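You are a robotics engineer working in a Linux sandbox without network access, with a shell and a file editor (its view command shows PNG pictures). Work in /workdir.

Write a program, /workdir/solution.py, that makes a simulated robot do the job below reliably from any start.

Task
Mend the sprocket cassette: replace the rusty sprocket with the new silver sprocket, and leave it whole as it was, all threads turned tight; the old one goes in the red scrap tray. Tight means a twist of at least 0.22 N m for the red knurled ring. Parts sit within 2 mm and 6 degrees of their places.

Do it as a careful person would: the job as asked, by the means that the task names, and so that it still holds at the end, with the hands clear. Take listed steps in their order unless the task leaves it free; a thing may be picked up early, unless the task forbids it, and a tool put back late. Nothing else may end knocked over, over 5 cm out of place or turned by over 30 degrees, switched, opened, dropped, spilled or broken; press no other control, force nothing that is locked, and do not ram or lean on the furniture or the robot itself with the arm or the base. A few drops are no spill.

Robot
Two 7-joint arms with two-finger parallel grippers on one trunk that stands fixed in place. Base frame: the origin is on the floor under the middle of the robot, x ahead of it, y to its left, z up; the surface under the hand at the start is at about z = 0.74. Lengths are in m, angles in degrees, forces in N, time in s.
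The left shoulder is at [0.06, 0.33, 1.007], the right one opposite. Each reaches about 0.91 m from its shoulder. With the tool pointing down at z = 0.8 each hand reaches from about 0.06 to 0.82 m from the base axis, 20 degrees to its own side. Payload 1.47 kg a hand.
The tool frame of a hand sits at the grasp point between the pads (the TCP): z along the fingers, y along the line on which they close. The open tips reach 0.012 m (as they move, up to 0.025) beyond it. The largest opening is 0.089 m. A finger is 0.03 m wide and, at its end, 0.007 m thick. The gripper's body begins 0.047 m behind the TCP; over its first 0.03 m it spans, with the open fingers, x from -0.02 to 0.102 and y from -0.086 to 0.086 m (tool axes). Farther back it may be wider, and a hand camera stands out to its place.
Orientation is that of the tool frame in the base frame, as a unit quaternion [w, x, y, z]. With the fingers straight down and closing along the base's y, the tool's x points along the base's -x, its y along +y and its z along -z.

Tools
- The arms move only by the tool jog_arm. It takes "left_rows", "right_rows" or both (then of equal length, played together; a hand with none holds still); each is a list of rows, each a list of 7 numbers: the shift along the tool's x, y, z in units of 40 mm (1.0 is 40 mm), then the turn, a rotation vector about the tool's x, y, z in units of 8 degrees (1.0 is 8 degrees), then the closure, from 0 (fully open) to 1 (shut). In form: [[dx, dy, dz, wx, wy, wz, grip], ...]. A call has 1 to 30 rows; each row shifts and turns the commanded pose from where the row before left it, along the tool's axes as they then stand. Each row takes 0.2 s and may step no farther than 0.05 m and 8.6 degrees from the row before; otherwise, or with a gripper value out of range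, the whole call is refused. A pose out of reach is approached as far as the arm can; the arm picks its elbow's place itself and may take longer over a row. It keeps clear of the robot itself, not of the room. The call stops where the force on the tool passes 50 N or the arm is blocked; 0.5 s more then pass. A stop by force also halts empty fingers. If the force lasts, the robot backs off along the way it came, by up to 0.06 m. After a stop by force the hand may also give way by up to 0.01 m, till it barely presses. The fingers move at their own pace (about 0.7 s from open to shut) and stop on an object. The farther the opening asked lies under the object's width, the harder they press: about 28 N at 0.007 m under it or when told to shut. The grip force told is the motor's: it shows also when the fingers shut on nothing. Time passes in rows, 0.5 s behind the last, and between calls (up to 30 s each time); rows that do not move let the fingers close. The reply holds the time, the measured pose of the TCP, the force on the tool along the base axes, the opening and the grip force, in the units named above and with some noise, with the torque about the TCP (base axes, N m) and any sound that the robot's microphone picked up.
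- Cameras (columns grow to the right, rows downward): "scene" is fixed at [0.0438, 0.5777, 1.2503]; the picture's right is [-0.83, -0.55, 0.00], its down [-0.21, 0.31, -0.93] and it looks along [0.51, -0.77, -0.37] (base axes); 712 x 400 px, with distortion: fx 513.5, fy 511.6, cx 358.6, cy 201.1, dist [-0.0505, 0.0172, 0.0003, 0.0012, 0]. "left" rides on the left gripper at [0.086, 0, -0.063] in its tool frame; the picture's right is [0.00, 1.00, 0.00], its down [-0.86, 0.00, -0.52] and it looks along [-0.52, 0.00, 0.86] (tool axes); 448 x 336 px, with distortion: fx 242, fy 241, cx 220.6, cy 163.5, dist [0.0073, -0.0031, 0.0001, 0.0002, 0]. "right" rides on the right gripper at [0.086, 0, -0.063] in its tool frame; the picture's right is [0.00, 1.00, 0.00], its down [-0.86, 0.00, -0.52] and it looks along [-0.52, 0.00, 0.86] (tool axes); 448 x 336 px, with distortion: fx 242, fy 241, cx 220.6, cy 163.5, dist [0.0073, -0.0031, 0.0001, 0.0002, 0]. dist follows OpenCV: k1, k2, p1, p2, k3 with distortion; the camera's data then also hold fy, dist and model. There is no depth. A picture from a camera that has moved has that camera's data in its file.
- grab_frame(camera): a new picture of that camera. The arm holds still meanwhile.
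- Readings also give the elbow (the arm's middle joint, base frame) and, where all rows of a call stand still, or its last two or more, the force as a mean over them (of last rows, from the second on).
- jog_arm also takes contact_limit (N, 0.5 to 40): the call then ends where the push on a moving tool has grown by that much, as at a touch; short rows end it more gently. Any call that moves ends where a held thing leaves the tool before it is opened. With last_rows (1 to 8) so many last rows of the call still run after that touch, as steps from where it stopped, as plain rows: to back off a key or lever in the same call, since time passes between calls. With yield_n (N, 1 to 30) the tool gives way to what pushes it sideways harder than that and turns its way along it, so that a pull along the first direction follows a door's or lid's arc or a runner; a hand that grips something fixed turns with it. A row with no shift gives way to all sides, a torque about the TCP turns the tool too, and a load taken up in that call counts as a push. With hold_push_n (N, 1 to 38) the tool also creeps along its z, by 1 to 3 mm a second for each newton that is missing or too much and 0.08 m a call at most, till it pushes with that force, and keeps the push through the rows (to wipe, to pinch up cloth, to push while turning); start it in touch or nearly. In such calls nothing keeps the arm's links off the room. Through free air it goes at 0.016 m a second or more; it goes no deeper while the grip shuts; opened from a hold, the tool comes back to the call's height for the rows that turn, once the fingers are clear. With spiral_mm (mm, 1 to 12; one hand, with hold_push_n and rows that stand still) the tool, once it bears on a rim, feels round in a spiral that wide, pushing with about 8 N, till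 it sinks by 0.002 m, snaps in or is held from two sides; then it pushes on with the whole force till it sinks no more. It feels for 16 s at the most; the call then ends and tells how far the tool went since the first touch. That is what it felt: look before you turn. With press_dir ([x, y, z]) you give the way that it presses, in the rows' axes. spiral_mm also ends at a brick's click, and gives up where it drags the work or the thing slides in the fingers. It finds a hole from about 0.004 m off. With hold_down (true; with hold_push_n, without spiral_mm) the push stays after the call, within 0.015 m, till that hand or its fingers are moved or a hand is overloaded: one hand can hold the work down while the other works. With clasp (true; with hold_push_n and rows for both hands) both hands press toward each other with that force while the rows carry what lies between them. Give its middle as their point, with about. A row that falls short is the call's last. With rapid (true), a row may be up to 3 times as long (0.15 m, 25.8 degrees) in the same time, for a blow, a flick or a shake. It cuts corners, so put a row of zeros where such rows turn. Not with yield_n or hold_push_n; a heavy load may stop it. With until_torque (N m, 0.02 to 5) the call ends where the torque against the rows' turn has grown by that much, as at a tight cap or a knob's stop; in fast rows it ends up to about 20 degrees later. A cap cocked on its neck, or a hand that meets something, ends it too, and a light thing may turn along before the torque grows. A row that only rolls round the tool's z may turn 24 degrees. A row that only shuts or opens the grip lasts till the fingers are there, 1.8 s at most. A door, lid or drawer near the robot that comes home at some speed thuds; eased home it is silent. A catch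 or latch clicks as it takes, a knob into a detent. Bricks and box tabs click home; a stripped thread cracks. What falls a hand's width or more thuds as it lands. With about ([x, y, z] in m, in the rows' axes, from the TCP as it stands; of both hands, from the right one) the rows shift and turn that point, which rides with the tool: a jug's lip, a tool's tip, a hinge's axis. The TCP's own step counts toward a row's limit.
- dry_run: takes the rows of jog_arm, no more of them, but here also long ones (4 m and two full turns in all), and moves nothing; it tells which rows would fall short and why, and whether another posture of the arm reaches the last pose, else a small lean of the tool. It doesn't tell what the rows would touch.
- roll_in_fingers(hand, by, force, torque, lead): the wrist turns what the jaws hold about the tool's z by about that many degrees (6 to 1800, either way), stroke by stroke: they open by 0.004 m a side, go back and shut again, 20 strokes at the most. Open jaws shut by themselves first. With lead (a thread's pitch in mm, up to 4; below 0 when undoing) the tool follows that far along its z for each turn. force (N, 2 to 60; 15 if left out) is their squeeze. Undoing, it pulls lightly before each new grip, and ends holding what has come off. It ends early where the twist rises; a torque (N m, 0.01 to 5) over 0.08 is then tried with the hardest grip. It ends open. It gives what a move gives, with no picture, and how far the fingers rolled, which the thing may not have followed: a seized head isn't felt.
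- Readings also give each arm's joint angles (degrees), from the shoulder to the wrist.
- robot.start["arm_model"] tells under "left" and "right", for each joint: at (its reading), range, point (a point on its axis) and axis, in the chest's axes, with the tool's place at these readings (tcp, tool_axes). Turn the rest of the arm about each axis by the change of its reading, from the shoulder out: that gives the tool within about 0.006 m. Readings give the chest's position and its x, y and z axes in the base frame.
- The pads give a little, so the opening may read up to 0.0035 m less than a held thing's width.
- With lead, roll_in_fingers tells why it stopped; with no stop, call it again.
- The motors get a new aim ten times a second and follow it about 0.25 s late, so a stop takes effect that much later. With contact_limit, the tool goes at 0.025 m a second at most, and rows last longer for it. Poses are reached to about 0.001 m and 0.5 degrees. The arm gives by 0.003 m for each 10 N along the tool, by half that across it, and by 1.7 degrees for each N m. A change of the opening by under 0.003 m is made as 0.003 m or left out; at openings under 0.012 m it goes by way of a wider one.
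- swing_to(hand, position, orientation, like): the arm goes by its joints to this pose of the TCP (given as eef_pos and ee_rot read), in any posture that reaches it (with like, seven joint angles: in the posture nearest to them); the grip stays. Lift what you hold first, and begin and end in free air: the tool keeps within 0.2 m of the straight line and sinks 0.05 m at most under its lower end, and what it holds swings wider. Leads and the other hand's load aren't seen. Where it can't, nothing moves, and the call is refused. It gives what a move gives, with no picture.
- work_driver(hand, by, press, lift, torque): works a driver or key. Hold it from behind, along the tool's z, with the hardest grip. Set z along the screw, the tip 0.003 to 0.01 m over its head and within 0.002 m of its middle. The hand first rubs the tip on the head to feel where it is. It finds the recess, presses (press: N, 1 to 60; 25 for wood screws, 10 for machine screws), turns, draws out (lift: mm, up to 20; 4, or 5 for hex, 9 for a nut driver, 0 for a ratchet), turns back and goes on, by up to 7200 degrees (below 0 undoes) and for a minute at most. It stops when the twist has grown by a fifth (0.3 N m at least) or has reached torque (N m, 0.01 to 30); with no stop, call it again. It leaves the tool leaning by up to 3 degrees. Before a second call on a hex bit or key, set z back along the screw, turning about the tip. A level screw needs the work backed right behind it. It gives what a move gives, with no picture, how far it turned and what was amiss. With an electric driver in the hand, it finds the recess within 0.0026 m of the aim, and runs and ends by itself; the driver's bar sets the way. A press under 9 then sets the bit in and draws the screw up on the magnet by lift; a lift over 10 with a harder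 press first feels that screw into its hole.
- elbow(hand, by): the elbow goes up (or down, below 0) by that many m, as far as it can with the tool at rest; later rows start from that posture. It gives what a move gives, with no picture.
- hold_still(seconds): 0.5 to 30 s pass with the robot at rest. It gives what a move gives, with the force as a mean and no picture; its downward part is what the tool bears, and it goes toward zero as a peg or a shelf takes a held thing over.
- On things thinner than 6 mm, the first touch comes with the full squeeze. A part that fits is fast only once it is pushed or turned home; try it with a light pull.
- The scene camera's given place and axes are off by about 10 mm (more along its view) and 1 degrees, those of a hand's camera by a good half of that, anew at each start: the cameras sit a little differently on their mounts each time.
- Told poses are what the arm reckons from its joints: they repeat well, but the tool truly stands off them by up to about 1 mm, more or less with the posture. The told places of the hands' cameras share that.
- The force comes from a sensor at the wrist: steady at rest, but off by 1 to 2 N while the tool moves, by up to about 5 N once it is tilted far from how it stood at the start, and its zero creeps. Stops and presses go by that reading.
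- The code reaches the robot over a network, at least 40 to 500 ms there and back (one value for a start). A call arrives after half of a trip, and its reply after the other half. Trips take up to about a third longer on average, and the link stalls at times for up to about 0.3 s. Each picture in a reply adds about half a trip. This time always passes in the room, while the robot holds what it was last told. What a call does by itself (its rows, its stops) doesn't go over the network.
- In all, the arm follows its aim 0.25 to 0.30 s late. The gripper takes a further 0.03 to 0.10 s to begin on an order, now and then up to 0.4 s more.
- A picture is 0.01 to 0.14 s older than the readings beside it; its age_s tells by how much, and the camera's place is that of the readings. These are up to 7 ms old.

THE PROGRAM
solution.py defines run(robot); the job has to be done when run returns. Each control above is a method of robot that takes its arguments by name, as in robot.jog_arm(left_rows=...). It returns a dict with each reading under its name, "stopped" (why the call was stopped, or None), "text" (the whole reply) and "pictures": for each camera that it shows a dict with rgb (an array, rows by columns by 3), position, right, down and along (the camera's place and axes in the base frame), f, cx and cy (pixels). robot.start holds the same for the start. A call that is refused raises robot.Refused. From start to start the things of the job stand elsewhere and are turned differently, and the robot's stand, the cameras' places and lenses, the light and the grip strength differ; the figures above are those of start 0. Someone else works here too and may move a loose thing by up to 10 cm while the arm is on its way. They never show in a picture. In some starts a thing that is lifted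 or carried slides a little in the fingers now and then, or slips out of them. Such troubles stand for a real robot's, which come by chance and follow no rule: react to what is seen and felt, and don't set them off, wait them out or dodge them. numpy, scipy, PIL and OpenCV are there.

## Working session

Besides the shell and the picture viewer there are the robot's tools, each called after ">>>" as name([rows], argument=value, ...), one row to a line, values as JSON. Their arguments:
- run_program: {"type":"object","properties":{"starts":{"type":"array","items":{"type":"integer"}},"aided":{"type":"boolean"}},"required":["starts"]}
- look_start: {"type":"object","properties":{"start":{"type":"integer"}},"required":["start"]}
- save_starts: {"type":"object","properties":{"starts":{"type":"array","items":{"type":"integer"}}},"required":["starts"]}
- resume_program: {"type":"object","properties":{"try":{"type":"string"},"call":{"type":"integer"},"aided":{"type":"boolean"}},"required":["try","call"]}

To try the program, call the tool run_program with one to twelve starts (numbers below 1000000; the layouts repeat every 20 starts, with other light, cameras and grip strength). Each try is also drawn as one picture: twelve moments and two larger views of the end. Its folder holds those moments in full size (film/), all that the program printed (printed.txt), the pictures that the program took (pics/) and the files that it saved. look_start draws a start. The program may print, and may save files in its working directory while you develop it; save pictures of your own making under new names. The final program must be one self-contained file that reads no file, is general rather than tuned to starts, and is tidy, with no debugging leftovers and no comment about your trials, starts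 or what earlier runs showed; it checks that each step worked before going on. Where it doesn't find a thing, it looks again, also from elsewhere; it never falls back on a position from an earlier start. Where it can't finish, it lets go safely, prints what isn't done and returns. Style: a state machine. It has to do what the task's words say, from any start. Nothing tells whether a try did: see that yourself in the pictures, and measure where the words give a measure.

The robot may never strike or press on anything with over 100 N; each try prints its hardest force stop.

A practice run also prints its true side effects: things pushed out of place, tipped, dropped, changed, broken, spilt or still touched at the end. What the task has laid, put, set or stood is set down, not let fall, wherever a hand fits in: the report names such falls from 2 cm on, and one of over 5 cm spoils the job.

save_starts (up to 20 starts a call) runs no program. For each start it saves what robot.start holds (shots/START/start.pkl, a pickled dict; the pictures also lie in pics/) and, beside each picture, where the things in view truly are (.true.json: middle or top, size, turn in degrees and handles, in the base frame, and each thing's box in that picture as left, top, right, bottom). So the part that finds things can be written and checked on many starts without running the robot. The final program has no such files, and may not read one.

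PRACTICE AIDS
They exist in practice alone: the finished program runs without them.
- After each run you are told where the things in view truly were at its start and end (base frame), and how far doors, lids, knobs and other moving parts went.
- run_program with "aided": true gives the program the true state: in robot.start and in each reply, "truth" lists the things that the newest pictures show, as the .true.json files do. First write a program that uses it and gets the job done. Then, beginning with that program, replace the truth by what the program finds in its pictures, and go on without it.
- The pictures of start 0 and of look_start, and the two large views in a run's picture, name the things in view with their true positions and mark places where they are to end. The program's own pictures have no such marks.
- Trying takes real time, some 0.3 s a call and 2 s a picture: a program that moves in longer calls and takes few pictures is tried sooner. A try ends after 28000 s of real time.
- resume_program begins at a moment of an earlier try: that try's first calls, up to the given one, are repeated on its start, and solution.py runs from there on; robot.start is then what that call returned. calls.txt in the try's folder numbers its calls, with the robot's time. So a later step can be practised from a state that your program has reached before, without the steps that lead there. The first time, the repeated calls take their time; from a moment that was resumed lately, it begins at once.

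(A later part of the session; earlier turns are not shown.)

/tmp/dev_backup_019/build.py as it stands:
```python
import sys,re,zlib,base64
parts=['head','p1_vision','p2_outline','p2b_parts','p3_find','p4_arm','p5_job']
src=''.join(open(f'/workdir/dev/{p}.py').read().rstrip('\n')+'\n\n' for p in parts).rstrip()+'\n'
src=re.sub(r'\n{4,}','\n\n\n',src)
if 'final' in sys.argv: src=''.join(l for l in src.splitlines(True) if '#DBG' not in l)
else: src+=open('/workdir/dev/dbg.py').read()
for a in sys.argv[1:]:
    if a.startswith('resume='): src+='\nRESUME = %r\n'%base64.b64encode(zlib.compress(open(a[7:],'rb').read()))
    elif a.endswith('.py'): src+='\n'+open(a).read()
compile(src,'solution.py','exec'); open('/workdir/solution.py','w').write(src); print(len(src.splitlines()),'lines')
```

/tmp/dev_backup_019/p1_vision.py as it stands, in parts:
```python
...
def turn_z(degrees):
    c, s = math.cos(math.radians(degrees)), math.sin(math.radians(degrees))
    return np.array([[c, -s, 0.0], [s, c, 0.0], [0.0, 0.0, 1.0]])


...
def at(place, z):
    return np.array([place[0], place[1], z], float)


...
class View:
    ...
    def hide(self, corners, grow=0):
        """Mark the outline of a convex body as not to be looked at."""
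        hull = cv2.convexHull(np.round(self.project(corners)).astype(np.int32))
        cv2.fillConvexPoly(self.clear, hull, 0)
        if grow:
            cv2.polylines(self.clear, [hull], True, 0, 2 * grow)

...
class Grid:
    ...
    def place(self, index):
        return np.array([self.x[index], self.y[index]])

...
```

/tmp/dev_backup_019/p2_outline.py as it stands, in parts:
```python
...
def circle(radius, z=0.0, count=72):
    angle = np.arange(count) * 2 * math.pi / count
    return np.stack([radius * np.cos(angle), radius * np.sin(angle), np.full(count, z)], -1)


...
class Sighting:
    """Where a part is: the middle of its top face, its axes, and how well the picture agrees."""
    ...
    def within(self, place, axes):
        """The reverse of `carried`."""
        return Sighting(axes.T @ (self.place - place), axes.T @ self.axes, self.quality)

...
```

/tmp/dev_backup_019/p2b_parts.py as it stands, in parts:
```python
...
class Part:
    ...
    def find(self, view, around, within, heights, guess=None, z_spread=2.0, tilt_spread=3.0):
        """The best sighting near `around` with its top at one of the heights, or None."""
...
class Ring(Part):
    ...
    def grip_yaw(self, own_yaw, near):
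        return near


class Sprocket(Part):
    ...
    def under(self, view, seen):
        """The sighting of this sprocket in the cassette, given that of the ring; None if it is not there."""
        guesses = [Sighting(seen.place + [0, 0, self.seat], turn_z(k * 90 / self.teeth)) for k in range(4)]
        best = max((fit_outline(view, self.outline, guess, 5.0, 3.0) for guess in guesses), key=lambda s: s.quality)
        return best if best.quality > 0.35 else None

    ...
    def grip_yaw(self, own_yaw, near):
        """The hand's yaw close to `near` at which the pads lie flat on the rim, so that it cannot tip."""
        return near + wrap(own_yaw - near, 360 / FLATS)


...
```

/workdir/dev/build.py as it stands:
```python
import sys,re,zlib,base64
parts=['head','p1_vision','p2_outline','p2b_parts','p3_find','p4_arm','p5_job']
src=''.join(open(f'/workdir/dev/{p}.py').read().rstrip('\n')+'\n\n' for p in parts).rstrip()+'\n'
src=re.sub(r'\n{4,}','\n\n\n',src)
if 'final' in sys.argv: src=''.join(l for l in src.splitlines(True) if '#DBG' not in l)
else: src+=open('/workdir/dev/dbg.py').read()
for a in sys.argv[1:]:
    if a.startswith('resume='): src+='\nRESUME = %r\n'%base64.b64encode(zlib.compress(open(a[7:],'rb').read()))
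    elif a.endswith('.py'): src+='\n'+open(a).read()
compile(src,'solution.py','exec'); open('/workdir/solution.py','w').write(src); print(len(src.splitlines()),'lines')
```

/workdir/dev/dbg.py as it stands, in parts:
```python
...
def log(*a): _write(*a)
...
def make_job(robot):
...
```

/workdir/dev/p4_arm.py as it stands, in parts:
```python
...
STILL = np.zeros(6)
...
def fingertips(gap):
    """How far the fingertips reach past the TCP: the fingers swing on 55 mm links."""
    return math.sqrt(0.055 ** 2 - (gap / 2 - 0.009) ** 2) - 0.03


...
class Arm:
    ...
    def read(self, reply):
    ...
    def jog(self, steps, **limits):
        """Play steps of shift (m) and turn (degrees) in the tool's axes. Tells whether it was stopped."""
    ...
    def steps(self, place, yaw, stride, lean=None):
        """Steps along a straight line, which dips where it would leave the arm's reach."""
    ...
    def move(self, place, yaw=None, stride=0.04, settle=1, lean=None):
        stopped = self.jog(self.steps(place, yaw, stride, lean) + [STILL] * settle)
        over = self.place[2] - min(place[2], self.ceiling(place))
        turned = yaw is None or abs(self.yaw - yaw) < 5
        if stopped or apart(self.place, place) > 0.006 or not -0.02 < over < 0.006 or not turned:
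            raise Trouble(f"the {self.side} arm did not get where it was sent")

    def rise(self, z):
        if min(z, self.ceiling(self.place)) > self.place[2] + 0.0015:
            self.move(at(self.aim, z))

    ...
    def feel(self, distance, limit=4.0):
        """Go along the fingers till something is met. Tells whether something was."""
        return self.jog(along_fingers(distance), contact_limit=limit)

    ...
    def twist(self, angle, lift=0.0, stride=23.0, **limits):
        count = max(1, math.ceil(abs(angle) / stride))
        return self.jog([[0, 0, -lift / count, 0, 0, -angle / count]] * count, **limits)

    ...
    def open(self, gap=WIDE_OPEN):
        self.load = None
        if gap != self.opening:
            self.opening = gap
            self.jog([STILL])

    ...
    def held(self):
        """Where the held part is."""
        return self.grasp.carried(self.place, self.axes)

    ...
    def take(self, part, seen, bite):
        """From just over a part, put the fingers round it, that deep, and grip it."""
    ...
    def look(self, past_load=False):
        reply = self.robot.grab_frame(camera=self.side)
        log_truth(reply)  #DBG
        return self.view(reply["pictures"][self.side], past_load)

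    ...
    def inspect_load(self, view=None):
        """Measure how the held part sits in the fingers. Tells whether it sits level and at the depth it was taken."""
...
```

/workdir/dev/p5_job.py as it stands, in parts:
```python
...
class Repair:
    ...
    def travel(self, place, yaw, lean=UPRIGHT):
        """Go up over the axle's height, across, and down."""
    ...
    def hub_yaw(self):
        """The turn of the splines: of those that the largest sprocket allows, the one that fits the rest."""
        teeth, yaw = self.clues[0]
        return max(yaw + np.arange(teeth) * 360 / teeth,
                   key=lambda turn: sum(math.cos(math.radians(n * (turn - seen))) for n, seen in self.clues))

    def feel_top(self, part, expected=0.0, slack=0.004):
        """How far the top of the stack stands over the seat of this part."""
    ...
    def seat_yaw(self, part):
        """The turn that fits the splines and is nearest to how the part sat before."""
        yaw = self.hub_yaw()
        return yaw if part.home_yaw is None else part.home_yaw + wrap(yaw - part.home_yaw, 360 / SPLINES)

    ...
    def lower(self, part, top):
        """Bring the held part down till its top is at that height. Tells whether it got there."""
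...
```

View /tmp/a.png

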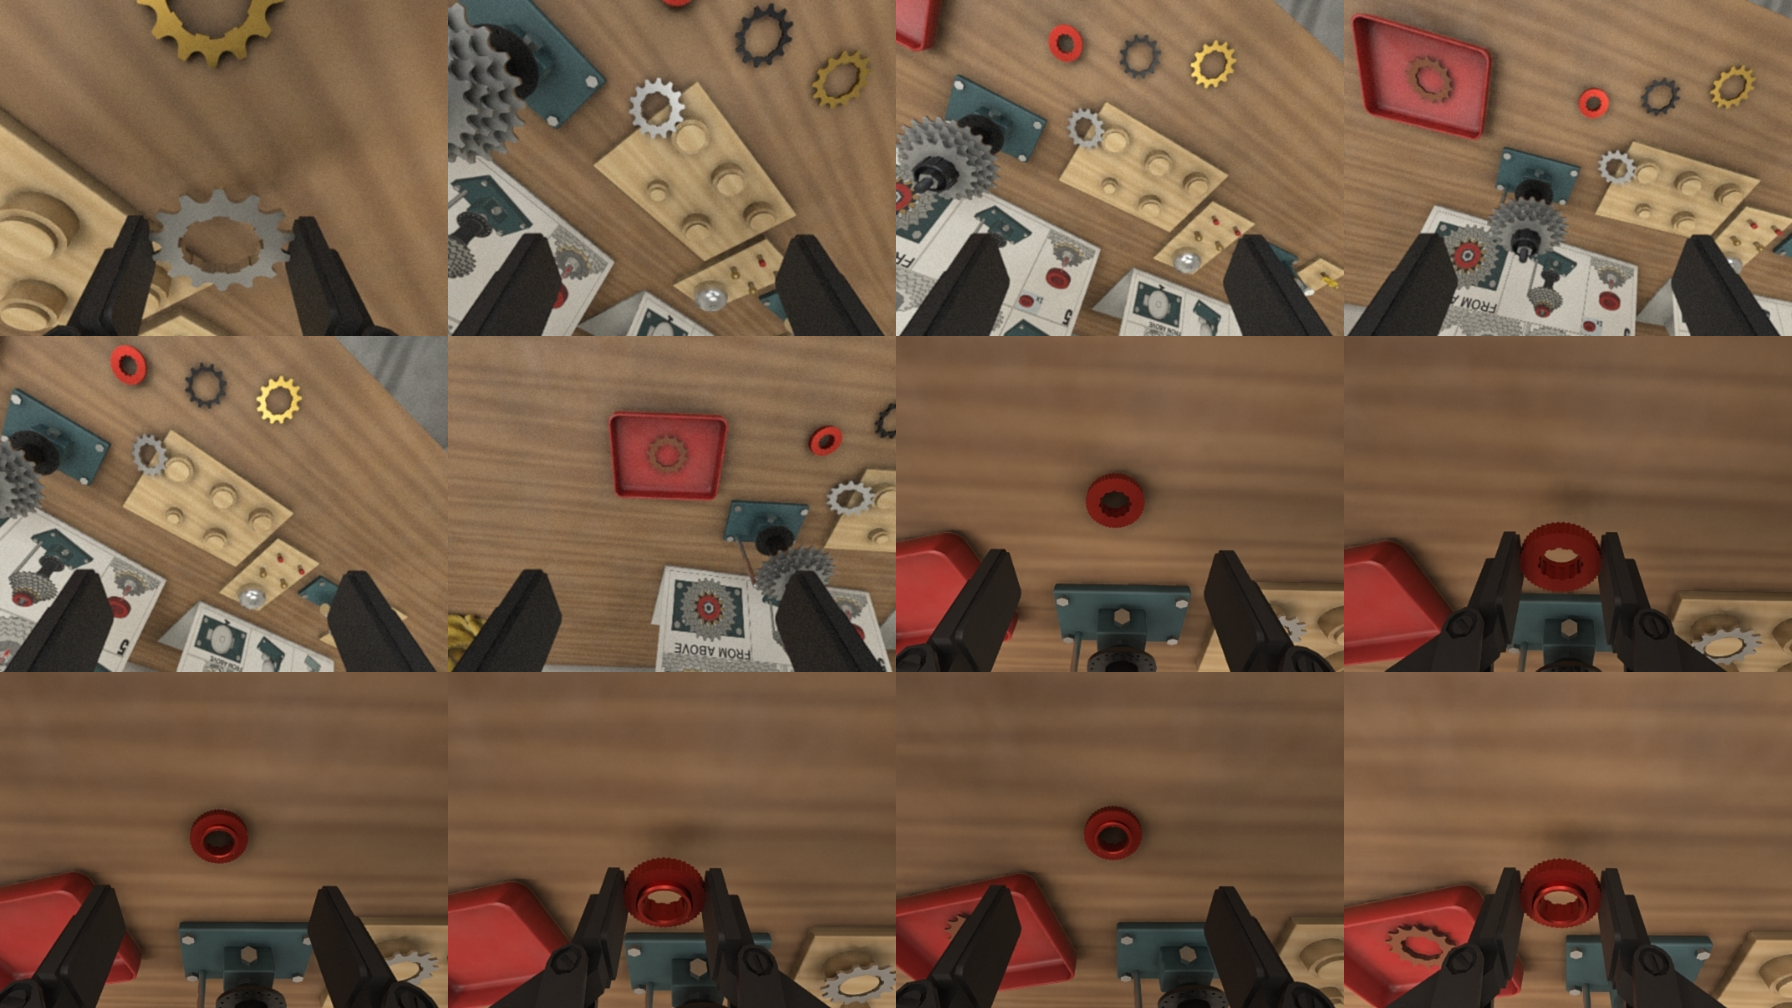

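```bash
cd /workdir; grep 'STATE pull gold' runs/021_start100/log.txt | head -2; grep -h 'lowered\|pressed' runs/021_*/log.txt runs/018_*/log.txt | awk '$NF>1 {printf "%s:%.1f ", ($2=="pressed"?"P":$3), $NF}'; cat > dev/x2.py <<'E'
def run(robot):
    job = make_job(robot); arm = job.arm; part = job.gold; under = job.rusty
    def trial(name, lift):
        job.travel(at(job.hub, job.high), part.grip_yaw(job.hub_yaw(), -50))
        over = job.feel_top(part)
        arm.take(part, Sighting(at(job.hub, job.top + part.seat + over), turn_z(job.seat_yaw(part))), 0.0038)
        z0 = arm.place[2]
        lift(z0)
        arm.rise(job.high)
        view = arm.look(); arm.inspect_load(view)
        view.hide(circle(part.radius - 0.001, -0.001) + arm.held().place)
        stays = under.find(view, job.hub, 0.004, [job.top + under.seat])
        log("TEST", name, "stays" if stays else "CLINGS")
        arm.move(at(arm.aim, z0 + 0.02))
        job.lower(part, job.top + part.seat)
        arm.open(part.width + 0.012)
    def plain(z0): arm.feel(-0.013, limit=15.0)
    def fast(z0): arm.move(at(arm.aim, z0 + 0.013))
    def wiggle(z0):
        arm.jog([[0,0,0,0,0,1.5],[0,0,0,0,0,-3],[0,0,0,0,0,1.5]]); arm.feel(-0.013, limit=15.0)
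    def shear(z0):
        arm.feel(-0.0125, limit=15.0)
        arm.twist(8, stride=4, until_torque=0.1); arm.twist(-8, stride=4)
    def rock(z0):
        arm.jog([[0,0,-0.002,0,0,1.5],[0,0,-0.002,0,0,-3],[0,0,-0.002,0,0,3],[0,0,-0.002,0,0,-1.5]], contact_limit=15.0); arm.feel(-0.005, limit=15.0)
    for name, f in (("plain", plain), ("fast", fast), ("plain", plain), ("wiggle", wiggle), ("plain", plain), ("rock", rock), ("plain", plain), ("shear", shear), ("plain", plain)):
        trial(name, f)
E
ls runs/021_start100/state_11*
```

```text
 181.6 STATE pull gold sprocket #116
 203.8 STATE pull gold sprocket #129
gold:6.1 gold:4.5 gold:2.5 silver:12.9 silver:11.5 silver:12.9 P:8.9 gold:4.9 gold:4.8 P:3.0 gold:8.5 gold:1.6 black:1.9 silver:12.4 silver:12.0 P:7.8 gold:4.1 gold:2.3 silver:12.1 black:1.8 silver:11.8 silver:10.5 silver:8.7 silver:9.1 P:6.2 silver:14.8 silver:14.5 P:11.4 silver:2.3 gold:7.6 gold:4.2 gold:3.4 silver:8.2 black:3.9 silver:7.7 silver:3.9 gold:8.6 gold:7.3 gold:2.2 silver:12.4 silver:1.1 gold:2.7 silver:10.8 silver:10.3 P:6.0 gold:2.1 black:1.0 black:2.1 P:1.0 silver:12.7 silver:11.3 silver:11.4 P:7.8 silver:11.5 red:1.1 runs/021_start100/state_116.pkl
```

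```bash
cd /workdir; python3 dev/build.py resume=runs/021_start100/state_116.pkl dev/x2.py
```

```text
1614 lines
```

>>> resume_program(try="021_start100", call=116, aided=true)

```text
start 100: the program ran to its end; ended at 368 s after 127 calls; force stops 0; side effects: none; picture: runs/022_start100/film.png
truly, at the start (base frame, m): new silver sprocket middle [0.504, 0.053, 0.766], turned -73.0 degrees; gold sprocket middle [0.53, -0.07, 0.879], turned -90.0 degrees; black sprocket middle [0.53, -0.07, 0.884], turned -90.0 degrees; red knurled ring middle [0.53, -0.07, 0.888], turned -90.0 degrees; rusty sprocket middle [0.53, -0.07, 0.874], turned -90.0 degrees; scrap tray top [0.445, -0.216, 0.744], turned -64.0 degrees; red scrap tray middle [0.445, -0.216, 0.752], turned -64.0 degrees
truly, at the end (base frame, m): new silver sprocket middle [0.504, 0.053, 0.766], turned -73.0 degrees; gold sprocket middle [0.53, -0.07, 0.879], turned -90.0 degrees; black sprocket middle [0.358, -0.09, 0.742], turned -89.0 degrees; red knurled ring middle [0.394, -0.006, 0.746], turned 179.0 degrees; rusty sprocket middle [0.53, -0.07, 0.874], turned -90.0 degrees; scrap tray top [0.445, -0.216, 0.744], turned -64.0 degrees; red scrap tray middle [0.445, -0.216, 0.752], turned -64.0 degrees; sprocket board middle [0.518, 0.137, 0.754], turned -73.0 degrees; cassette leaflet middle [0.818, 0.003, 0.873], turned -88.0 degrees; red peg cap middle [0.505, 0.37, 0.763], turned -90.0 degrees; brass striker ring middle [0.551, 0.318, 0.763], turned -90.0 degrees; red peg cap middle [0.505, 0.318, 0.763], turned -90.0 degrees; brass striker ring middle [0.551, 0.37, 0.763], turned -90.0 degrees; bell dome middle [0.615, 0.344, 0.765], turned -90.0 degrees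; dome board middle [0.567, 0.344, 0.752], turned -90.0 degrees
```

```bash
cd /workdir; d=$(ls -d runs/* | tail -1); echo $d; grep 'TEST\|HEARD\|PRINT\|lowered' $d/log.txt | cut -c1-150
```

```text
runs/022_start100
 197.3 TEST plain stays
 200.9    lowered gold sprocket short 7.40
 202.9    lowered gold sprocket short -0.1951
 216.3 TEST fast CLINGS
 220.8    lowered gold sprocket short 0.0478
 235.0 TEST plain CLINGS
 239.5    lowered gold sprocket short -0.1391
 255.2 TEST wiggle CLINGS
 259.6    lowered gold sprocket short 0.3771
 274.2 TEST plain CLINGS
 278.5    lowered gold sprocket short 0.02
 293.5 TEST rock CLINGS
 297.9    lowered gold sprocket short -0.0476
 312.1 TEST plain stays
 316.5    lowered gold sprocket short 0.1218
 333.5 TEST shear stays
 337.2    lowered gold sprocket short 7.45
 338.5    lowered gold sprocket short 7.25
 361.7 TEST plain stays
 366.2    lowered gold sprocket short -0.2456
```

```bash
cd /workdir; cat > dev/x2.py <<'E'
def run(robot):
    job = make_job(robot); arm = job.arm; part = job.gold; under = job.rusty
    def z_of():
        r = job.robot.grab_frame(camera=arm.side)
        return [(x["name"][:5], x["centre"][2], x.get("yaw"), x.get("tilt")) for x in r["truth"] if x["name"] in ("rusty sprocket", "gold sprocket")]
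    def trial(yaw, angle):
        job.travel(at(job.hub, job.high), part.grip_yaw(job.hub_yaw(), yaw))
        over = job.feel_top(part)
        arm.take(part, Sighting(at(job.hub, job.top + part.seat + over), turn_z(job.seat_yaw(part))), 0.0038)
        z0 = arm.place[2]
        arm.feel(-0.012, limit=15.0)
        a = z_of()
        stop = arm.twist(angle, stride=4, until_torque=0.1); b = z_of()
        arm.twist(-angle, stride=4)
        arm.rise(job.high)
        log("TEST", angle, (arm.place[2] - z0), stop, str(a), str(b), str(z_of()))
        arm.move(at(arm.aim, z0 + 0.02))
        job.lower(part, job.top + part.seat)
        arm.open(part.width + 0.012)
    for yaw, angle in ((-50, 8), (-70, 8), (-90, 8), (-50, -8), (-70, 15), (-90, 15), (-30, 8), (-50, 8), (-70, 8), (-90, 8)):
        trial(yaw, angle)
E
python3 dev/build.py resume=runs/021_start100/state_116.pkl dev/x2.py
```

```text
1608 lines
```

>>> resume_program(try="021_start100", call=116, aided=true)

```text
start 100: the program ran to its end; ended at 408 s after 180 calls; force stops 0; side effects: none; picture: runs/023_start100/film.png
truly, at the start (base frame, m): new silver sprocket middle [0.504, 0.053, 0.766], turned -73.0 degrees; gold sprocket middle [0.53, -0.07, 0.879], turned -90.0 degrees; black sprocket middle [0.53, -0.07, 0.884], turned -90.0 degrees; red knurled ring middle [0.53, -0.07, 0.888], turned -90.0 degrees; rusty sprocket middle [0.53, -0.07, 0.874], turned -90.0 degrees; scrap tray top [0.445, -0.216, 0.744], turned -64.0 degrees; red scrap tray middle [0.445, -0.216, 0.752], turned -64.0 degrees
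truly, at the end (base frame, m): new silver sprocket middle [0.504, 0.053, 0.766], turned -73.0 degrees; gold sprocket middle [0.53, -0.07, 0.879], turned -90.0 degrees; black sprocket middle [0.358, -0.09, 0.742], turned -89.0 degrees; red knurled ring middle [0.394, -0.006, 0.746], turned 179.0 degrees; rusty sprocket middle [0.53, -0.07, 0.874], turned -90.0 degrees; scrap tray top [0.445, -0.216, 0.744], turned -64.0 degrees; red scrap tray middle [0.445, -0.216, 0.752], turned -64.0 degrees; sprocket board middle [0.518, 0.137, 0.754], turned -73.0 degrees; cassette leaflet middle [0.818, 0.003, 0.873], turned -88.0 degrees; red peg cap middle [0.505, 0.37, 0.763], turned -90.0 degrees; brass striker ring middle [0.551, 0.318, 0.763], turned -90.0 degrees; red peg cap middle [0.505, 0.318, 0.763], turned -90.0 degrees; brass striker ring middle [0.551, 0.37, 0.763], turned -90.0 degrees; bell dome middle [0.615, 0.344, 0.765], turned -90.0 degrees; dome board middle [0.567, 0.344, 0.752], turned -90.0 degrees
```

```bash
cd /workdir; d=$(ls -d runs/* | tail -1); echo $d; grep 'TEST\|HEARD\|PRINT' $d/log.txt | tr -d "'" | cut -c1-250
```

```text
runs/023_start100
 199.4 TEST 8 0.0411 False [(gold , 0.891, -90.0, 0), (rusty, 0.886, -90.0, 0)] [(gold , 0.892, -82.0, 0), (rusty, 0.887, -82.0, 0)] [(gold , 0.92, -90.0, 0), (rusty, 0.915, -90.0, 0)]
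 221.5 TEST 8 0.0416 False [(gold , 0.892, -90.0, 1), (rusty, 0.874, -90.0, 0)] [(gold , 0.891, -82.0, 1), (rusty, 0.874, -90.0, 0)] [(gold , 0.921, -90.0, 1), (rusty, 0.874, -90.0, 0)]
 243.5 TEST 8 0.0406 False [(gold , 0.891, -90.0, 0), (rusty, 0.886, -90.0, 0)] [(gold , 0.892, -82.0, 0), (rusty, 0.887, -82.0, 1)] [(gold , 0.92, -90.0, 1), (rusty, 0.915, -90.0, 1)]
 266.4 TEST -8 0.0408 False [(gold , 0.891, -90.0, 0), (rusty, 0.874, -90.0, 0)] [(gold , 0.891, -97.0, 0), (rusty, 0.874, -90.0, 0)] [(gold , 0.92, -90.0, 0), (rusty, 0.874, -90.0, 0)]
 289.8 TEST 15 0.0413 False [(gold , 0.891, -90.0, 0), (rusty, 0.886, -90.0, 0)] [(gold , 0.892, -75.0, 0), (rusty, 0.888, -75.0, 0)] [(gold , 0.921, -90.0, 0), (rusty, 0.916, -90.0, 0)]
 312.8 TEST 15 0.0411 False [(gold , 0.891, -90.0, 0), (rusty, 0.886, -90.0, 0)] [(gold , 0.892, -75.0, 0), (rusty, 0.888, -75.0, 0)] [(gold , 0.921, -90.0, 0), (rusty, 0.916, -90.0, 0)]
 335.8 TEST 8 0.0417 False [(gold , 0.891, -90.0, 0), (rusty, 0.886, -90.0, 0)] [(gold , 0.892, -82.0, 0), (rusty, 0.887, -82.0, 0)] [(gold , 0.921, -90.0, 1), (rusty, 0.916, -90.0, 1)]
 357.6 TEST 8 0.0413 False [(gold , 0.891, -90.0, 0), (rusty, 0.886, -90.0, 1)] [(gold , 0.892, -82.0, 0), (rusty, 0.887, -82.0, 1)] [(gold , 0.921, -90.0, 0), (rusty, 0.916, -90.0, 1)]
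 380.0 TEST 8 0.0408 False [(gold , 0.891, -90.0, 0), (rusty, 0.886, -90.0, 0)] [(gold , 0.892, -82.0, 0), (rusty, 0.887, -82.0, 0)] [(gold , 0.92, -90.0, 0), (rusty, 0.915, -90.0, 0)]
 402.6 TEST 8 0.0408 False [(gold , 0.891, -90.0, 0), (rusty, 0.886, -90.0, 0)] [(gold , 0.892, -82.0, 0), (rusty, 0.887, -82.0, 0)] [(gold , 0.92, -90.0, 0), (rusty, 0.915, -90.0, 0)]
```

```bash
cd /workdir; cat > dev/x2.py <<'E'
def run(robot):
    job = make_job(robot); arm = job.arm; part = job.gold; under = job.rusty
    def z_of():
        r = job.robot.grab_frame(camera=arm.side)
        return " ".join(f'{x["name"][:1]} {x["centre"][2]} {x.get("yaw")}' for x in r["truth"] if x["name"] in ("rusty sprocket", "gold sprocket"))
    def trial(yaw, lift):
        job.travel(at(job.hub, job.high), part.grip_yaw(job.hub_yaw(), yaw))
        over = job.feel_top(part)
        arm.take(part, Sighting(at(job.hub, job.top + part.seat + over), turn_z(job.seat_yaw(part))), 0.0038)
        z0, y0 = arm.place[2], arm.yaw
        arm.feel(-lift, limit=15.0)
        a, h = z_of(), arm.place[2] - z0
        stop = arm.twist(9, stride=1.0, until_torque=0.1); b = z_of(); t = arm.torque[2]; y = arm.yaw - y0
        arm.twist(y0 - arm.yaw, stride=4)
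        arm.feel(lift - 0.014, limit=15.0)
        log("TEST", lift * 1000, h * 1000, stop, y, t, "|", a, "|", b, "|", z_of())
        job.lower(part, job.top + part.seat)
        arm.open(part.width + 0.012)
    for yaw, lift in ((-50, 9), (-70, 8), (-90, 7), (-50, 6), (-70, 5), (-90, 4), (-30, 10), (-50, 8), (-70, 7), (-90, 9)):
        trial(yaw, lift / 1000)
E
python3 dev/build.py resume=runs/021_start100/state_116.pkl dev/x2.py
```

```text
1607 lines
```

>>> resume_program(try="021_start100", call=116, aided=true)

```text
start 100: the program ran to its end; ended at 394 s after 173 calls; force stops 0; side effects: none; picture: runs/024_start100/film.png
truly, at the start (base frame, m): new silver sprocket middle [0.504, 0.053, 0.766], turned -73.0 degrees; gold sprocket middle [0.53, -0.07, 0.879], turned -90.0 degrees; black sprocket middle [0.53, -0.07, 0.884], turned -90.0 degrees; red knurled ring middle [0.53, -0.07, 0.888], turned -90.0 degrees; rusty sprocket middle [0.53, -0.07, 0.874], turned -90.0 degrees; scrap tray top [0.445, -0.216, 0.744], turned -64.0 degrees; red scrap tray middle [0.445, -0.216, 0.752], turned -64.0 degrees
truly, at the end (base frame, m): new silver sprocket middle [0.504, 0.053, 0.766], turned -73.0 degrees; gold sprocket middle [0.53, -0.07, 0.879], turned -90.0 degrees; black sprocket middle [0.358, -0.09, 0.742], turned -89.0 degrees; red knurled ring middle [0.394, -0.006, 0.746], turned 179.0 degrees; rusty sprocket middle [0.53, -0.07, 0.874], turned -90.0 degrees; scrap tray top [0.445, -0.216, 0.744], turned -64.0 degrees; red scrap tray middle [0.445, -0.216, 0.752], turned -64.0 degrees; sprocket board middle [0.518, 0.137, 0.754], turned -73.0 degrees; cassette leaflet middle [0.818, 0.003, 0.873], turned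 -88.0 degrees; brass striker ring middle [0.551, 0.318, 0.763], turned -90.0 degrees; red peg cap middle [0.505, 0.37, 0.763], turned -90.0 degrees; red peg cap middle [0.505, 0.318, 0.763], turned -90.0 degrees; brass striker ring middle [0.551, 0.37, 0.763], turned -90.0 degrees; bell dome middle [0.615, 0.344, 0.765], turned -90.0 degrees; dome board middle [0.567, 0.344, 0.752], turned -90.0 degrees
```

```bash
cd /workdir; d=$(ls -d runs/* | tail -1); echo $d; grep 'TEST\|HEARD\|PRINT' $d/log.txt | tr -d "'" | cut -c1-250
```

```text
runs/024_start100
 200.9 TEST 9.00 8.80 False 8.84 -0.01 | g 0.888 -90.0 r 0.883 -90.0 | g 0.888 -81.0 r 0.874 -90.0 | g 0.893 -90.0 r 0.874 -90.0
 221.4 TEST 8.00 8.40 True 1.30 -0.13 | g 0.888 -90.0 r 0.883 -90.0 | g 0.887 -89.0 r 0.883 -89.0 | g 0.894 -90.0 r 0.889 -90.0
 241.9 TEST 7.00 7.10 True 1.62 -0.04 | g 0.886 -90.0 r 0.882 -90.0 | g 0.886 -89.0 r 0.881 -89.0 | g 0.894 -90.0 r 0.889 -90.0
 263.0 TEST 6.00 5.60 True 1.64 0. | g 0.885 -90.0 r 0.88 -90.0 | g 0.885 -89.0 r 0.88 -89.0 | g 0.892 -90.0 r 0.887 -90.0
 283.6 TEST 5.00 4.80 True 1.72 -0.02 | g 0.884 -90.0 r 0.879 -90.0 | g 0.885 -89.0 r 0.88 -89.0 | g 0.894 -90.0 r 0.874 -90.0
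 304.0 TEST 4.00 4.30 True 1.78 -0.01 | g 0.884 -90.0 r 0.874 -90.0 | g 0.884 -89.0 r 0.874 -90.0 | g 0.894 -91.0 r 0.874 -90.0
 327.3 TEST 10.00 10.00 True 1.67 0. | g 0.889 -90.0 r 0.884 -90.0 | g 0.889 -89.0 r 0.884 -89.0 | g 0.893 -90.0 r 0.888 -90.0
 348.9 TEST 8.00 7.70 False 8.83 0. | g 0.887 -90.0 r 0.874 -90.0 | g 0.888 -81.0 r 0.874 -90.0 | g 0.894 -90.0 r 0.874 -90.0
 369.4 TEST 7.00 7.10 True 1.65 -0.03 | g 0.886 -90.0 r 0.881 -90.0 | g 0.887 -89.0 r 0.882 -89.0 | g 0.894 -90.0 r 0.889 -90.0
 390.2 TEST 9.00 9.20 True 1.30 0.01 | g 0.889 -90.0 r 0.884 -90.0 | g 0.888 -89.0 r 0.883 -89.0 | g 0.893 -90.0 r 0.888 -90.0
```

```bash
cd /workdir; cat > dev/x2.py <<'E'
def run(robot):
    job = make_job(robot); arm = job.arm; part = job.gold; under = job.rusty
    def z_of():
        r = job.robot.grab_frame(camera=arm.side)
        return " ".join(f'{x["name"][:1]} {x["centre"][2]}' for x in r["truth"] if x["name"] in ("rusty sprocket", "gold sprocket"))
    def trial(name, yaw, bite=0.0038, touch=True, slow=False, squeeze=0.012, lower=True):
        job.travel(at(job.hub, job.high), part.grip_yaw(job.hub_yaw(), yaw))
        if touch: job.feel_top(part)
        else:
            arm.open(part.width + 0.012); arm.move(at(job.hub, job.top + part.seat + 0.026), stride=0.01)
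        arm.open(part.width + 0.012)
        arm.jog(arm.steps(at(job.hub, job.top + part.seat + fingertips(part.width) - bite), None, 0.002), contact_limit=5.0)
        arm.open(part.width - squeeze)
        arm.load, arm.grasp = part, Sighting(at(job.hub, job.top + part.seat), np.eye(3)).within(arm.place, arm.axes)
        z0, F, g = arm.place[2], [], (arm.gap * 1000, arm.squeeze)
        if slow:
            for k in range(7):
                arm.jog([[0, 0, -0.0005, 0, 0, 0], STILL, STILL, STILL]); F.append(f"{(arm.place[2]-z0)*1000:.1f}:{arm.force[2]:.1f}")
        arm.feel(arm.place[2] - z0 - 0.007, limit=15.0)
        log("TEST", name, "deep", (job.top + part.seat + fingertips(part.width) - z0) * 1000, g, " ".join(F), "|", z_of())
        if lower: job.lower(part, job.top + part.seat)
        else: arm.move(at(arm.aim, z0 + 0.001), stride=0.003)
        arm.open(part.width + 0.012)
    for k in range(3): trial("slow", -50 - 20 * k, slow=True)
    for k in range(5): trial("notouch", -50 - 20 * (k % 3), touch=False, lower=False)
    for k in range(4): trial("shallow", -50 - 20 * (k % 3), bite=0.002)
    for k in range(4): trial("deep", -50 - 20 * (k % 3), bite=0.0047)
    for k in range(4): trial("soft", -50 - 20 * (k % 3), squeeze=0.002)
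E
python3 dev/build.py resume=runs/021_start100/state_116.pkl dev/x2.py
```

```text
1615 lines
```

>>> resume_program(try="021_start100", call=116, aided=true)

```text
start 100: the program crashed; ended at 328 s after 111 calls; force stops 0; side effects: none; picture: runs/025_start100/film.png
truly, at the start (base frame, m): new silver sprocket middle [0.504, 0.053, 0.766], turned -73.0 degrees; gold sprocket middle [0.53, -0.07, 0.879], turned -90.0 degrees; black sprocket middle [0.53, -0.07, 0.884], turned -90.0 degrees; red knurled ring middle [0.53, -0.07, 0.888], turned -90.0 degrees; rusty sprocket middle [0.53, -0.07, 0.874], turned -90.0 degrees; scrap tray top [0.445, -0.216, 0.744], turned -64.0 degrees; red scrap tray middle [0.445, -0.216, 0.752], turned -64.0 degrees
truly, at the end (base frame, m): new silver sprocket middle [0.504, 0.053, 0.766], turned -73.0 degrees; gold sprocket middle [0.53, -0.07, 0.879], turned -90.0 degrees; black sprocket middle [0.358, -0.09, 0.742], turned -89.0 degrees; red knurled ring middle [0.394, -0.006, 0.746], turned 179.0 degrees; rusty sprocket middle [0.53, -0.07, 0.874], turned -90.0 degrees; scrap tray top [0.445, -0.216, 0.744], turned -64.0 degrees; red scrap tray middle [0.445, -0.216, 0.752], turned -64.0 degrees; sprocket board middle [0.518, 0.137, 0.754], turned -73.0 degrees; cassette leaflet middle [0.818, 0.003, 0.873], turned -88.0 degrees; red peg cap middle [0.505, 0.37, 0.763], turned -90.0 degrees; brass striker ring middle [0.551, 0.318, 0.763], turned -90.0 degrees; red peg cap middle [0.505, 0.318, 0.763], turned -90.0 degrees; brass striker ring middle [0.551, 0.37, 0.763], turned -90.0 degrees; bell dome middle [0.615, 0.344, 0.765], turned -90.0 degrees; dome board middle [0.567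, 0.344, 0.752], turned -90.0 degrees
Traceback (most recent call last):
  File "solution.py", line 1613, in run
    for k in range(4): trial("shallow", -50 - 20 * (k % 3), bite=0.002)
                       ~~~~~^^^^^^^^^^^^^^^^^^^^^^^^^^^^^^^^^^^^^^^^^^^
  File "solution.py", line 1606, in trial
    arm.feel(arm.place[2] - z0 - 0.007, limit=15.0)
    ~~~~~~~~^^^^^^^^^^^^^^^^^^^^^^^^^^^^^^^^^^^^^^^
  File "solution.py", line 712, in feel
    return self.jog(along_fingers(distance), contact_limit=limit)
           ~~~~~~~~^^^^^^^^^^^^^^^^^^^^^^^^^^^^^^^^^^^^^^^^^^^^^^
  File "solution.py", line 655, in jog
    self.follow(reply)
    ~~~~~~~~~~~^^^^^^^
  File "solution.py", line 602, in follow
    raise Lost(f"the {self.load.name} slipped out of the fingers")
<run_path>.Lost: the gold sprocket slipped out of the fingers
```

```bash
cd /workdir; d=$(ls -d runs/* | tail -1); echo $d; grep 'TEST\|HEARD\|PRINT' $d/log.txt | tr -d "'" | cut -c1-250
```

```text
runs/025_start100
 205.3 TEST slow deep 3.96 [54.80 27.90] 0.0:0.0 0.7:0.0 0.7:0.1 1.7:0.1 2.7:-0.3 2.7:-0.2 3.4:-0.1 | g 0.886 r 0.874
 230.8 TEST slow deep 4.56 [54.80 27.70] 1.1:0.1 1.1:-0.1 1.7:-0.1 2.7:-0.7 2.6:-0.6 3.4:-0.8 3.3:-0.6 | g 0.887 r 0.882
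 256.8 TEST slow deep 3.66 [55.20 28.20] 0.0:0.3 0.8:0.0 0.7:0.0 1.7:0.1 1.6:0.1 2.4:-0.4 3.3:-0.5 | g 0.886 r 0.882
 268.8 TEST notouch deep 3.46 [54.80 27.80]  | g 0.886 r 0.881
 279.5 TEST notouch deep 2.66 [54.80 28.40]  | g 0.886 r 0.882
 290.3 TEST notouch deep 2.46 [54.80 27.90]  | g 0.887 r 0.88
 301.6 TEST notouch deep 3.86 [55.20 27.90]  | g 0.886 r 0.881
 312.6 TEST notouch deep 3.16 [55.20 28.40]  | g 0.886 r 0.881
```

```bash
cd /workdir; cat > dev/x2.py <<'E'
def run(robot):
    job = make_job(robot); arm = job.arm; part = job.gold; under = job.rusty
    def z_of():
        r = job.robot.grab_frame(camera=arm.side)
        return " ".join(f'{x["name"][:1]} {x["centre"][2]} {x.get("yaw")} t{x.get("tilt")}' for x in r["truth"] if x["name"] in ("rusty sprocket", "gold sprocket"))
    def trial(name, yaw, lift, act):
        job.travel(at(job.hub, job.high), part.grip_yaw(job.hub_yaw(), yaw))
        over = job.feel_top(part)
        arm.take(part, Sighting(at(job.hub, job.top + part.seat + over), turn_z(job.seat_yaw(part))), 0.004)
        z0 = arm.place[2]
        arm.feel(-lift, limit=15.0)
        a = z_of(); out = act()
        log("TEST", name, (arm.place[2] - z0) * 1000, out, "|", a, "|", z_of())
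        job.lower(part, job.top + part.seat)
        arm.open(part.width + 0.012)
    def twist():
        arm.twist(5, stride=2.5); t = arm.torque[2]; arm.twist(-5, stride=5); return t
    def shift():
        arm.jog([[0, 0.0015, 0, 0, 0, 0]] * 2); f = arm.force; arm.jog([[0, -0.003, 0, 0, 0, 0]]); return f
    for k in range(7): trial("shift", -50 - 20 * (k % 3), 0.012, shift)
    for k in range(7): trial("twist", -50 - 20 * (k % 3), 0.0088, twist)
E
python3 dev/build.py resume=runs/021_start100/state_116.pkl dev/x2.py
```

```text
1608 lines
```

>>> resume_program(try="021_start100", call=116, aided=true)

```text
start 100: the program ran to its end; ended at 482 s after 222 calls; force stops 0; side effects: none; picture: runs/026_start100/film.png
truly, at the start (base frame, m): new silver sprocket middle [0.504, 0.053, 0.766], turned -73.0 degrees; gold sprocket middle [0.53, -0.07, 0.879], turned -90.0 degrees; black sprocket middle [0.53, -0.07, 0.884], turned -90.0 degrees; red knurled ring middle [0.53, -0.07, 0.888], turned -90.0 degrees; rusty sprocket middle [0.53, -0.07, 0.874], turned -90.0 degrees; scrap tray top [0.445, -0.216, 0.744], turned -64.0 degrees; red scrap tray middle [0.445, -0.216, 0.752], turned -64.0 degrees
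truly, at the end (base frame, m): new silver sprocket middle [0.504, 0.053, 0.766], turned -73.0 degrees; gold sprocket middle [0.53, -0.07, 0.879], turned -90.0 degrees; black sprocket middle [0.358, -0.09, 0.742], turned -89.0 degrees; red knurled ring middle [0.394, -0.006, 0.746], turned 179.0 degrees; rusty sprocket middle [0.53, -0.07, 0.874], turned -90.0 degrees; scrap tray top [0.445, -0.216, 0.744], turned -64.0 degrees; red scrap tray middle [0.445, -0.216, 0.752], turned -64.0 degrees; sprocket board middle [0.518, 0.137, 0.754], turned -73.0 degrees; cassette leaflet middle [0.818, 0.003, 0.873], turned -88.0 degrees; brass striker ring middle [0.551, 0.318, 0.763], turned -90.0 degrees; red peg cap middle [0.505, 0.318, 0.763], turned -90.0 degrees; red peg cap middle [0.505, 0.37, 0.763], turned -90.0 degrees; brass striker ring middle [0.551, 0.37, 0.763], turned -90.0 degrees; bell dome middle [0.615, 0.344, 0.765], turned -90.0 degrees; dome board middle [0.567, 0.344, 0.752], turned -90.0 degrees
```

```bash
cd /workdir; d=$(ls -d runs/* | tail -1); echo $d; grep 'TEST\|HEARD\|PRINT' $d/log.txt | tr -d "'" | cut -c1-250
```

```text
runs/026_start100
 198.2 TEST shift 11.40 [0.3 0.1 -0.3] | g 0.892 -90.0 t0 r 0.874 -90.0 t0 | g 0.891 -90.0 t0 r 0.874 -90.0 t0
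 217.3 TEST shift 12.00 [-2.80 -2.00 -0.3] | g 0.891 -90.0 t0 r 0.886 -90.0 t0 | g 0.891 -90.0 t0 r 0.886 -90.0 t0
 236.6 TEST shift 12.00 [-4.30 -1.10 0.9] | g 0.891 -90.0 t0 r 0.887 -90.0 t0 | g 0.891 -90.0 t0 r 0.886 -90.0 t0
 256.4 TEST shift 11.50 [-4.40 -4.50 0.6] | g 0.891 -90.0 t0 r 0.886 -90.0 t0 | g 0.891 -90.0 t0 r 0.886 -90.0 t0
 275.7 TEST shift 12.40 [-5.30 -3.40 2.40] | g 0.892 -90.0 t0 r 0.887 -90.0 t0 | g 0.892 -90.0 t0 r 0.887 -90.0 t0
 294.9 TEST shift 12.60 [0.7 0.1 -0.3] | g 0.891 -90.0 t0 r 0.887 -90.0 t0 | g 0.892 -90.0 t0 r 0.874 -90.0 t0
 314.6 TEST shift 12.20 [-3.00 -3.30 0.8] | g 0.891 -90.0 t0 r 0.886 -90.0 t0 | g 0.891 -90.0 t0 r 0.886 -90.0 t0
 331.8 TEST twist 8.60 -0.65 | g 0.888 -90.0 t0 r 0.883 -90.0 t0 | g 0.888 -91.0 t0 r 0.883 -91.0 t0
 370.4 TEST twist 9.10 -0.01 | g 0.889 -90.0 t0 r 0.884 -90.0 t0 | g 0.888 -91.0 t0 r 0.874 -90.0 t0
 389.7 TEST twist 8.80 -0.71 | g 0.888 -91.0 t0 r 0.883 -91.0 t0 | g 0.888 -91.0 t0 r 0.883 -91.0 t0
 415.4 TEST twist 9.10 0. | g 0.889 -90.0 t0 r 0.874 -91.0 t0 | g 0.888 -90.0 t0 r 0.874 -91.0 t0
 434.8 TEST twist 8.60 -0.68 | g 0.888 -90.0 t0 r 0.883 -90.0 t0 | g 0.888 -91.0 t0 r 0.883 -91.0 t0
 457.8 TEST twist 9.70 0.01 | g 0.889 -90.0 t0 r 0.884 -90.0 t0 | g 0.889 -91.0 t0 r 0.874 -90.0 t0
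 478.9 TEST twist 9.80 0.02 | g 0.888 -91.0 t0 r 0.874 -90.0 t0 | g 0.889 -90.0 t0 r 0.874 -90.0 t0
```

```bash
cd /workdir; python3 - <<'E'
s=open('dev/x2.py').read()
s=s[:s.index('    def twist():')]+'''    def twist():
        arm.twist(6, stride=3); t = arm.torque[2]; arm.twist(-6, stride=6); return t
    def shift():
        arm.jog([[0, 0.002, 0, 0, 0, 0]] * 3); f = arm.force; arm.jog([[0, -0.006, 0, 0, 0, 0]]); return f
    for k in range(10): trial("twist", -50 - 20 * (k % 3), 0.0103, twist)
    for k in range(6): trial("shift", -50 - 20 * (k % 3), 0.0115, shift)
'''
open('dev/x2.py','w').write(s)
E
python3 dev/build.py resume=runs/021_start100/state_116.pkl dev/x2.py
```

```text
1608 lines
```

>>> resume_program(try="021_start100", call=116, aided=true)

```text
start 100: the program ran to its end; ended at 530 s after 263 calls; force stops 0; side effects: none; picture: runs/027_start100/film.png
truly, at the start (base frame, m): new silver sprocket middle [0.504, 0.053, 0.766], turned -73.0 degrees; gold sprocket middle [0.53, -0.07, 0.879], turned -90.0 degrees; black sprocket middle [0.53, -0.07, 0.884], turned -90.0 degrees; red knurled ring middle [0.53, -0.07, 0.888], turned -90.0 degrees; rusty sprocket middle [0.53, -0.07, 0.874], turned -90.0 degrees; scrap tray top [0.445, -0.216, 0.744], turned -64.0 degrees; red scrap tray middle [0.445, -0.216, 0.752], turned -64.0 degrees
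truly, at the end (base frame, m): new silver sprocket middle [0.504, 0.053, 0.766], turned -73.0 degrees; gold sprocket middle [0.53, -0.07, 0.879], turned -90.0 degrees; black sprocket middle [0.358, -0.09, 0.742], turned -89.0 degrees; red knurled ring middle [0.394, -0.006, 0.746], turned 179.0 degrees; rusty sprocket middle [0.53, -0.07, 0.874], turned -91.0 degrees; scrap tray top [0.445, -0.216, 0.744], turned -64.0 degrees; red scrap tray middle [0.445, -0.216, 0.752], turned -64.0 degrees; sprocket board middle [0.518, 0.137, 0.754], turned -73.0 degrees; cassette leaflet middle [0.818, 0.003, 0.873], turned -88.0 degrees; brass striker ring middle [0.551, 0.318, 0.763], turned -90.0 degrees; red peg cap middle [0.505, 0.318, 0.763], turned -90.0 degrees; red peg cap middle [0.505, 0.37, 0.763], turned -90.0 degrees; brass striker ring middle [0.551, 0.37, 0.763], turned -90.0 degrees; bell dome middle [0.615, 0.344, 0.765], turned -90.0 degrees; dome board middle [0.567, 0.344, 0.752], turned -90.0 degrees
```

```bash
cd /workdir; d=$(ls -d runs/* | tail -1); echo $d; grep 'TEST\|HEARD\|PRINT' $d/log.txt | tr -d "'" | cut -c1-250
```

```text
runs/027_start100
 198.2 TEST twist 10.40 -0.01 | g 0.89 -90.0 t0 r 0.874 -90.0 t0 | g 0.89 -90.0 t0 r 0.874 -90.0 t0
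 217.6 TEST twist 10.60 -0.79 | g 0.89 -90.0 t0 r 0.885 -90.0 t0 | g 0.89 -94.0 t0 r 0.874 -90.0 t0
 243.1 TEST twist 10.80 -0.77 | g 0.889 -90.0 t0 r 0.885 -90.0 t0 | g 0.89 -93.0 t0 r 0.874 -90.0 t0
 270.1 TEST twist 10.40 -0.71 | g 0.889 -90.0 t0 r 0.884 -90.0 t0 | g 0.89 -91.0 t1 r 0.885 -91.0 t1
 295.8 TEST twist 10.80 -0.01 | g 0.89 -90.0 t0 r 0.885 -90.0 t0 | g 0.89 -92.0 t0 r 0.874 -89.0 t0
 322.5 TEST twist 10.30 0. | g 0.89 -89.0 t0 r 0.885 -89.0 t0 | g 0.89 -90.0 t0 r 0.874 -89.0 t0
 342.9 TEST twist 10.50 -0.7 | g 0.889 -90.0 t0 r 0.884 -90.0 t0 | g 0.889 -91.0 t0 r 0.884 -91.0 t1
 367.7 TEST twist 10.00 -0.75 | g 0.889 -90.0 t0 r 0.884 -90.0 t0 | g 0.89 -93.0 t0 r 0.874 -91.0 t0
 392.0 TEST twist 10.30 0. | g 0.889 -90.0 t0 r 0.884 -90.0 t0 | g 0.89 -90.0 t0 r 0.874 -90.0 t0
 411.9 TEST twist 10.10 0. | g 0.89 -90.0 t0 r 0.874 -90.0 t0 | g 0.889 -90.0 t0 r 0.874 -90.0 t0
 429.5 TEST shift 11.20 [-8.90 -7.10 2.60] | g 0.89 -90.0 t0 r 0.885 -90.0 t0 | g 0.89 -90.0 t0 r 0.884 -90.0 t4
 448.6 TEST shift 10.60 [-9.70 -4.90 2.10] | g 0.89 -90.0 t0 r 0.885 -90.0 t0 | g 0.89 -90.0 t0 r 0.885 -90.0 t0
 467.8 TEST shift 10.30 [-10.40 -2.80 1.70] | g 0.89 -90.0 t0 r 0.885 -90.0 t0 | g 0.89 -90.0 t0 r 0.885 -90.0 t0
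 487.5 TEST shift 11.00 [0.3 -0.4 -0.3] | g 0.891 -90.0 t0 r 0.874 -90.0 t0 | g 0.89 -90.0 t0 r 0.874 -90.0 t0
 506.8 TEST shift 10.90 [-11.90 -6.40 2.40] | g 0.89 -90.0 t0 r 0.885 -90.0 t0 | g 0.89 -90.0 t0 r 0.885 -90.0 t0
 526.1 TEST shift 11.30 [0.6 -0.2 -0.4] | g 0.89 -90.0 t1 r 0.874 -91.0 t0 | g 0.89 -90.0 t1 r 0.874 -91.0 t0
```

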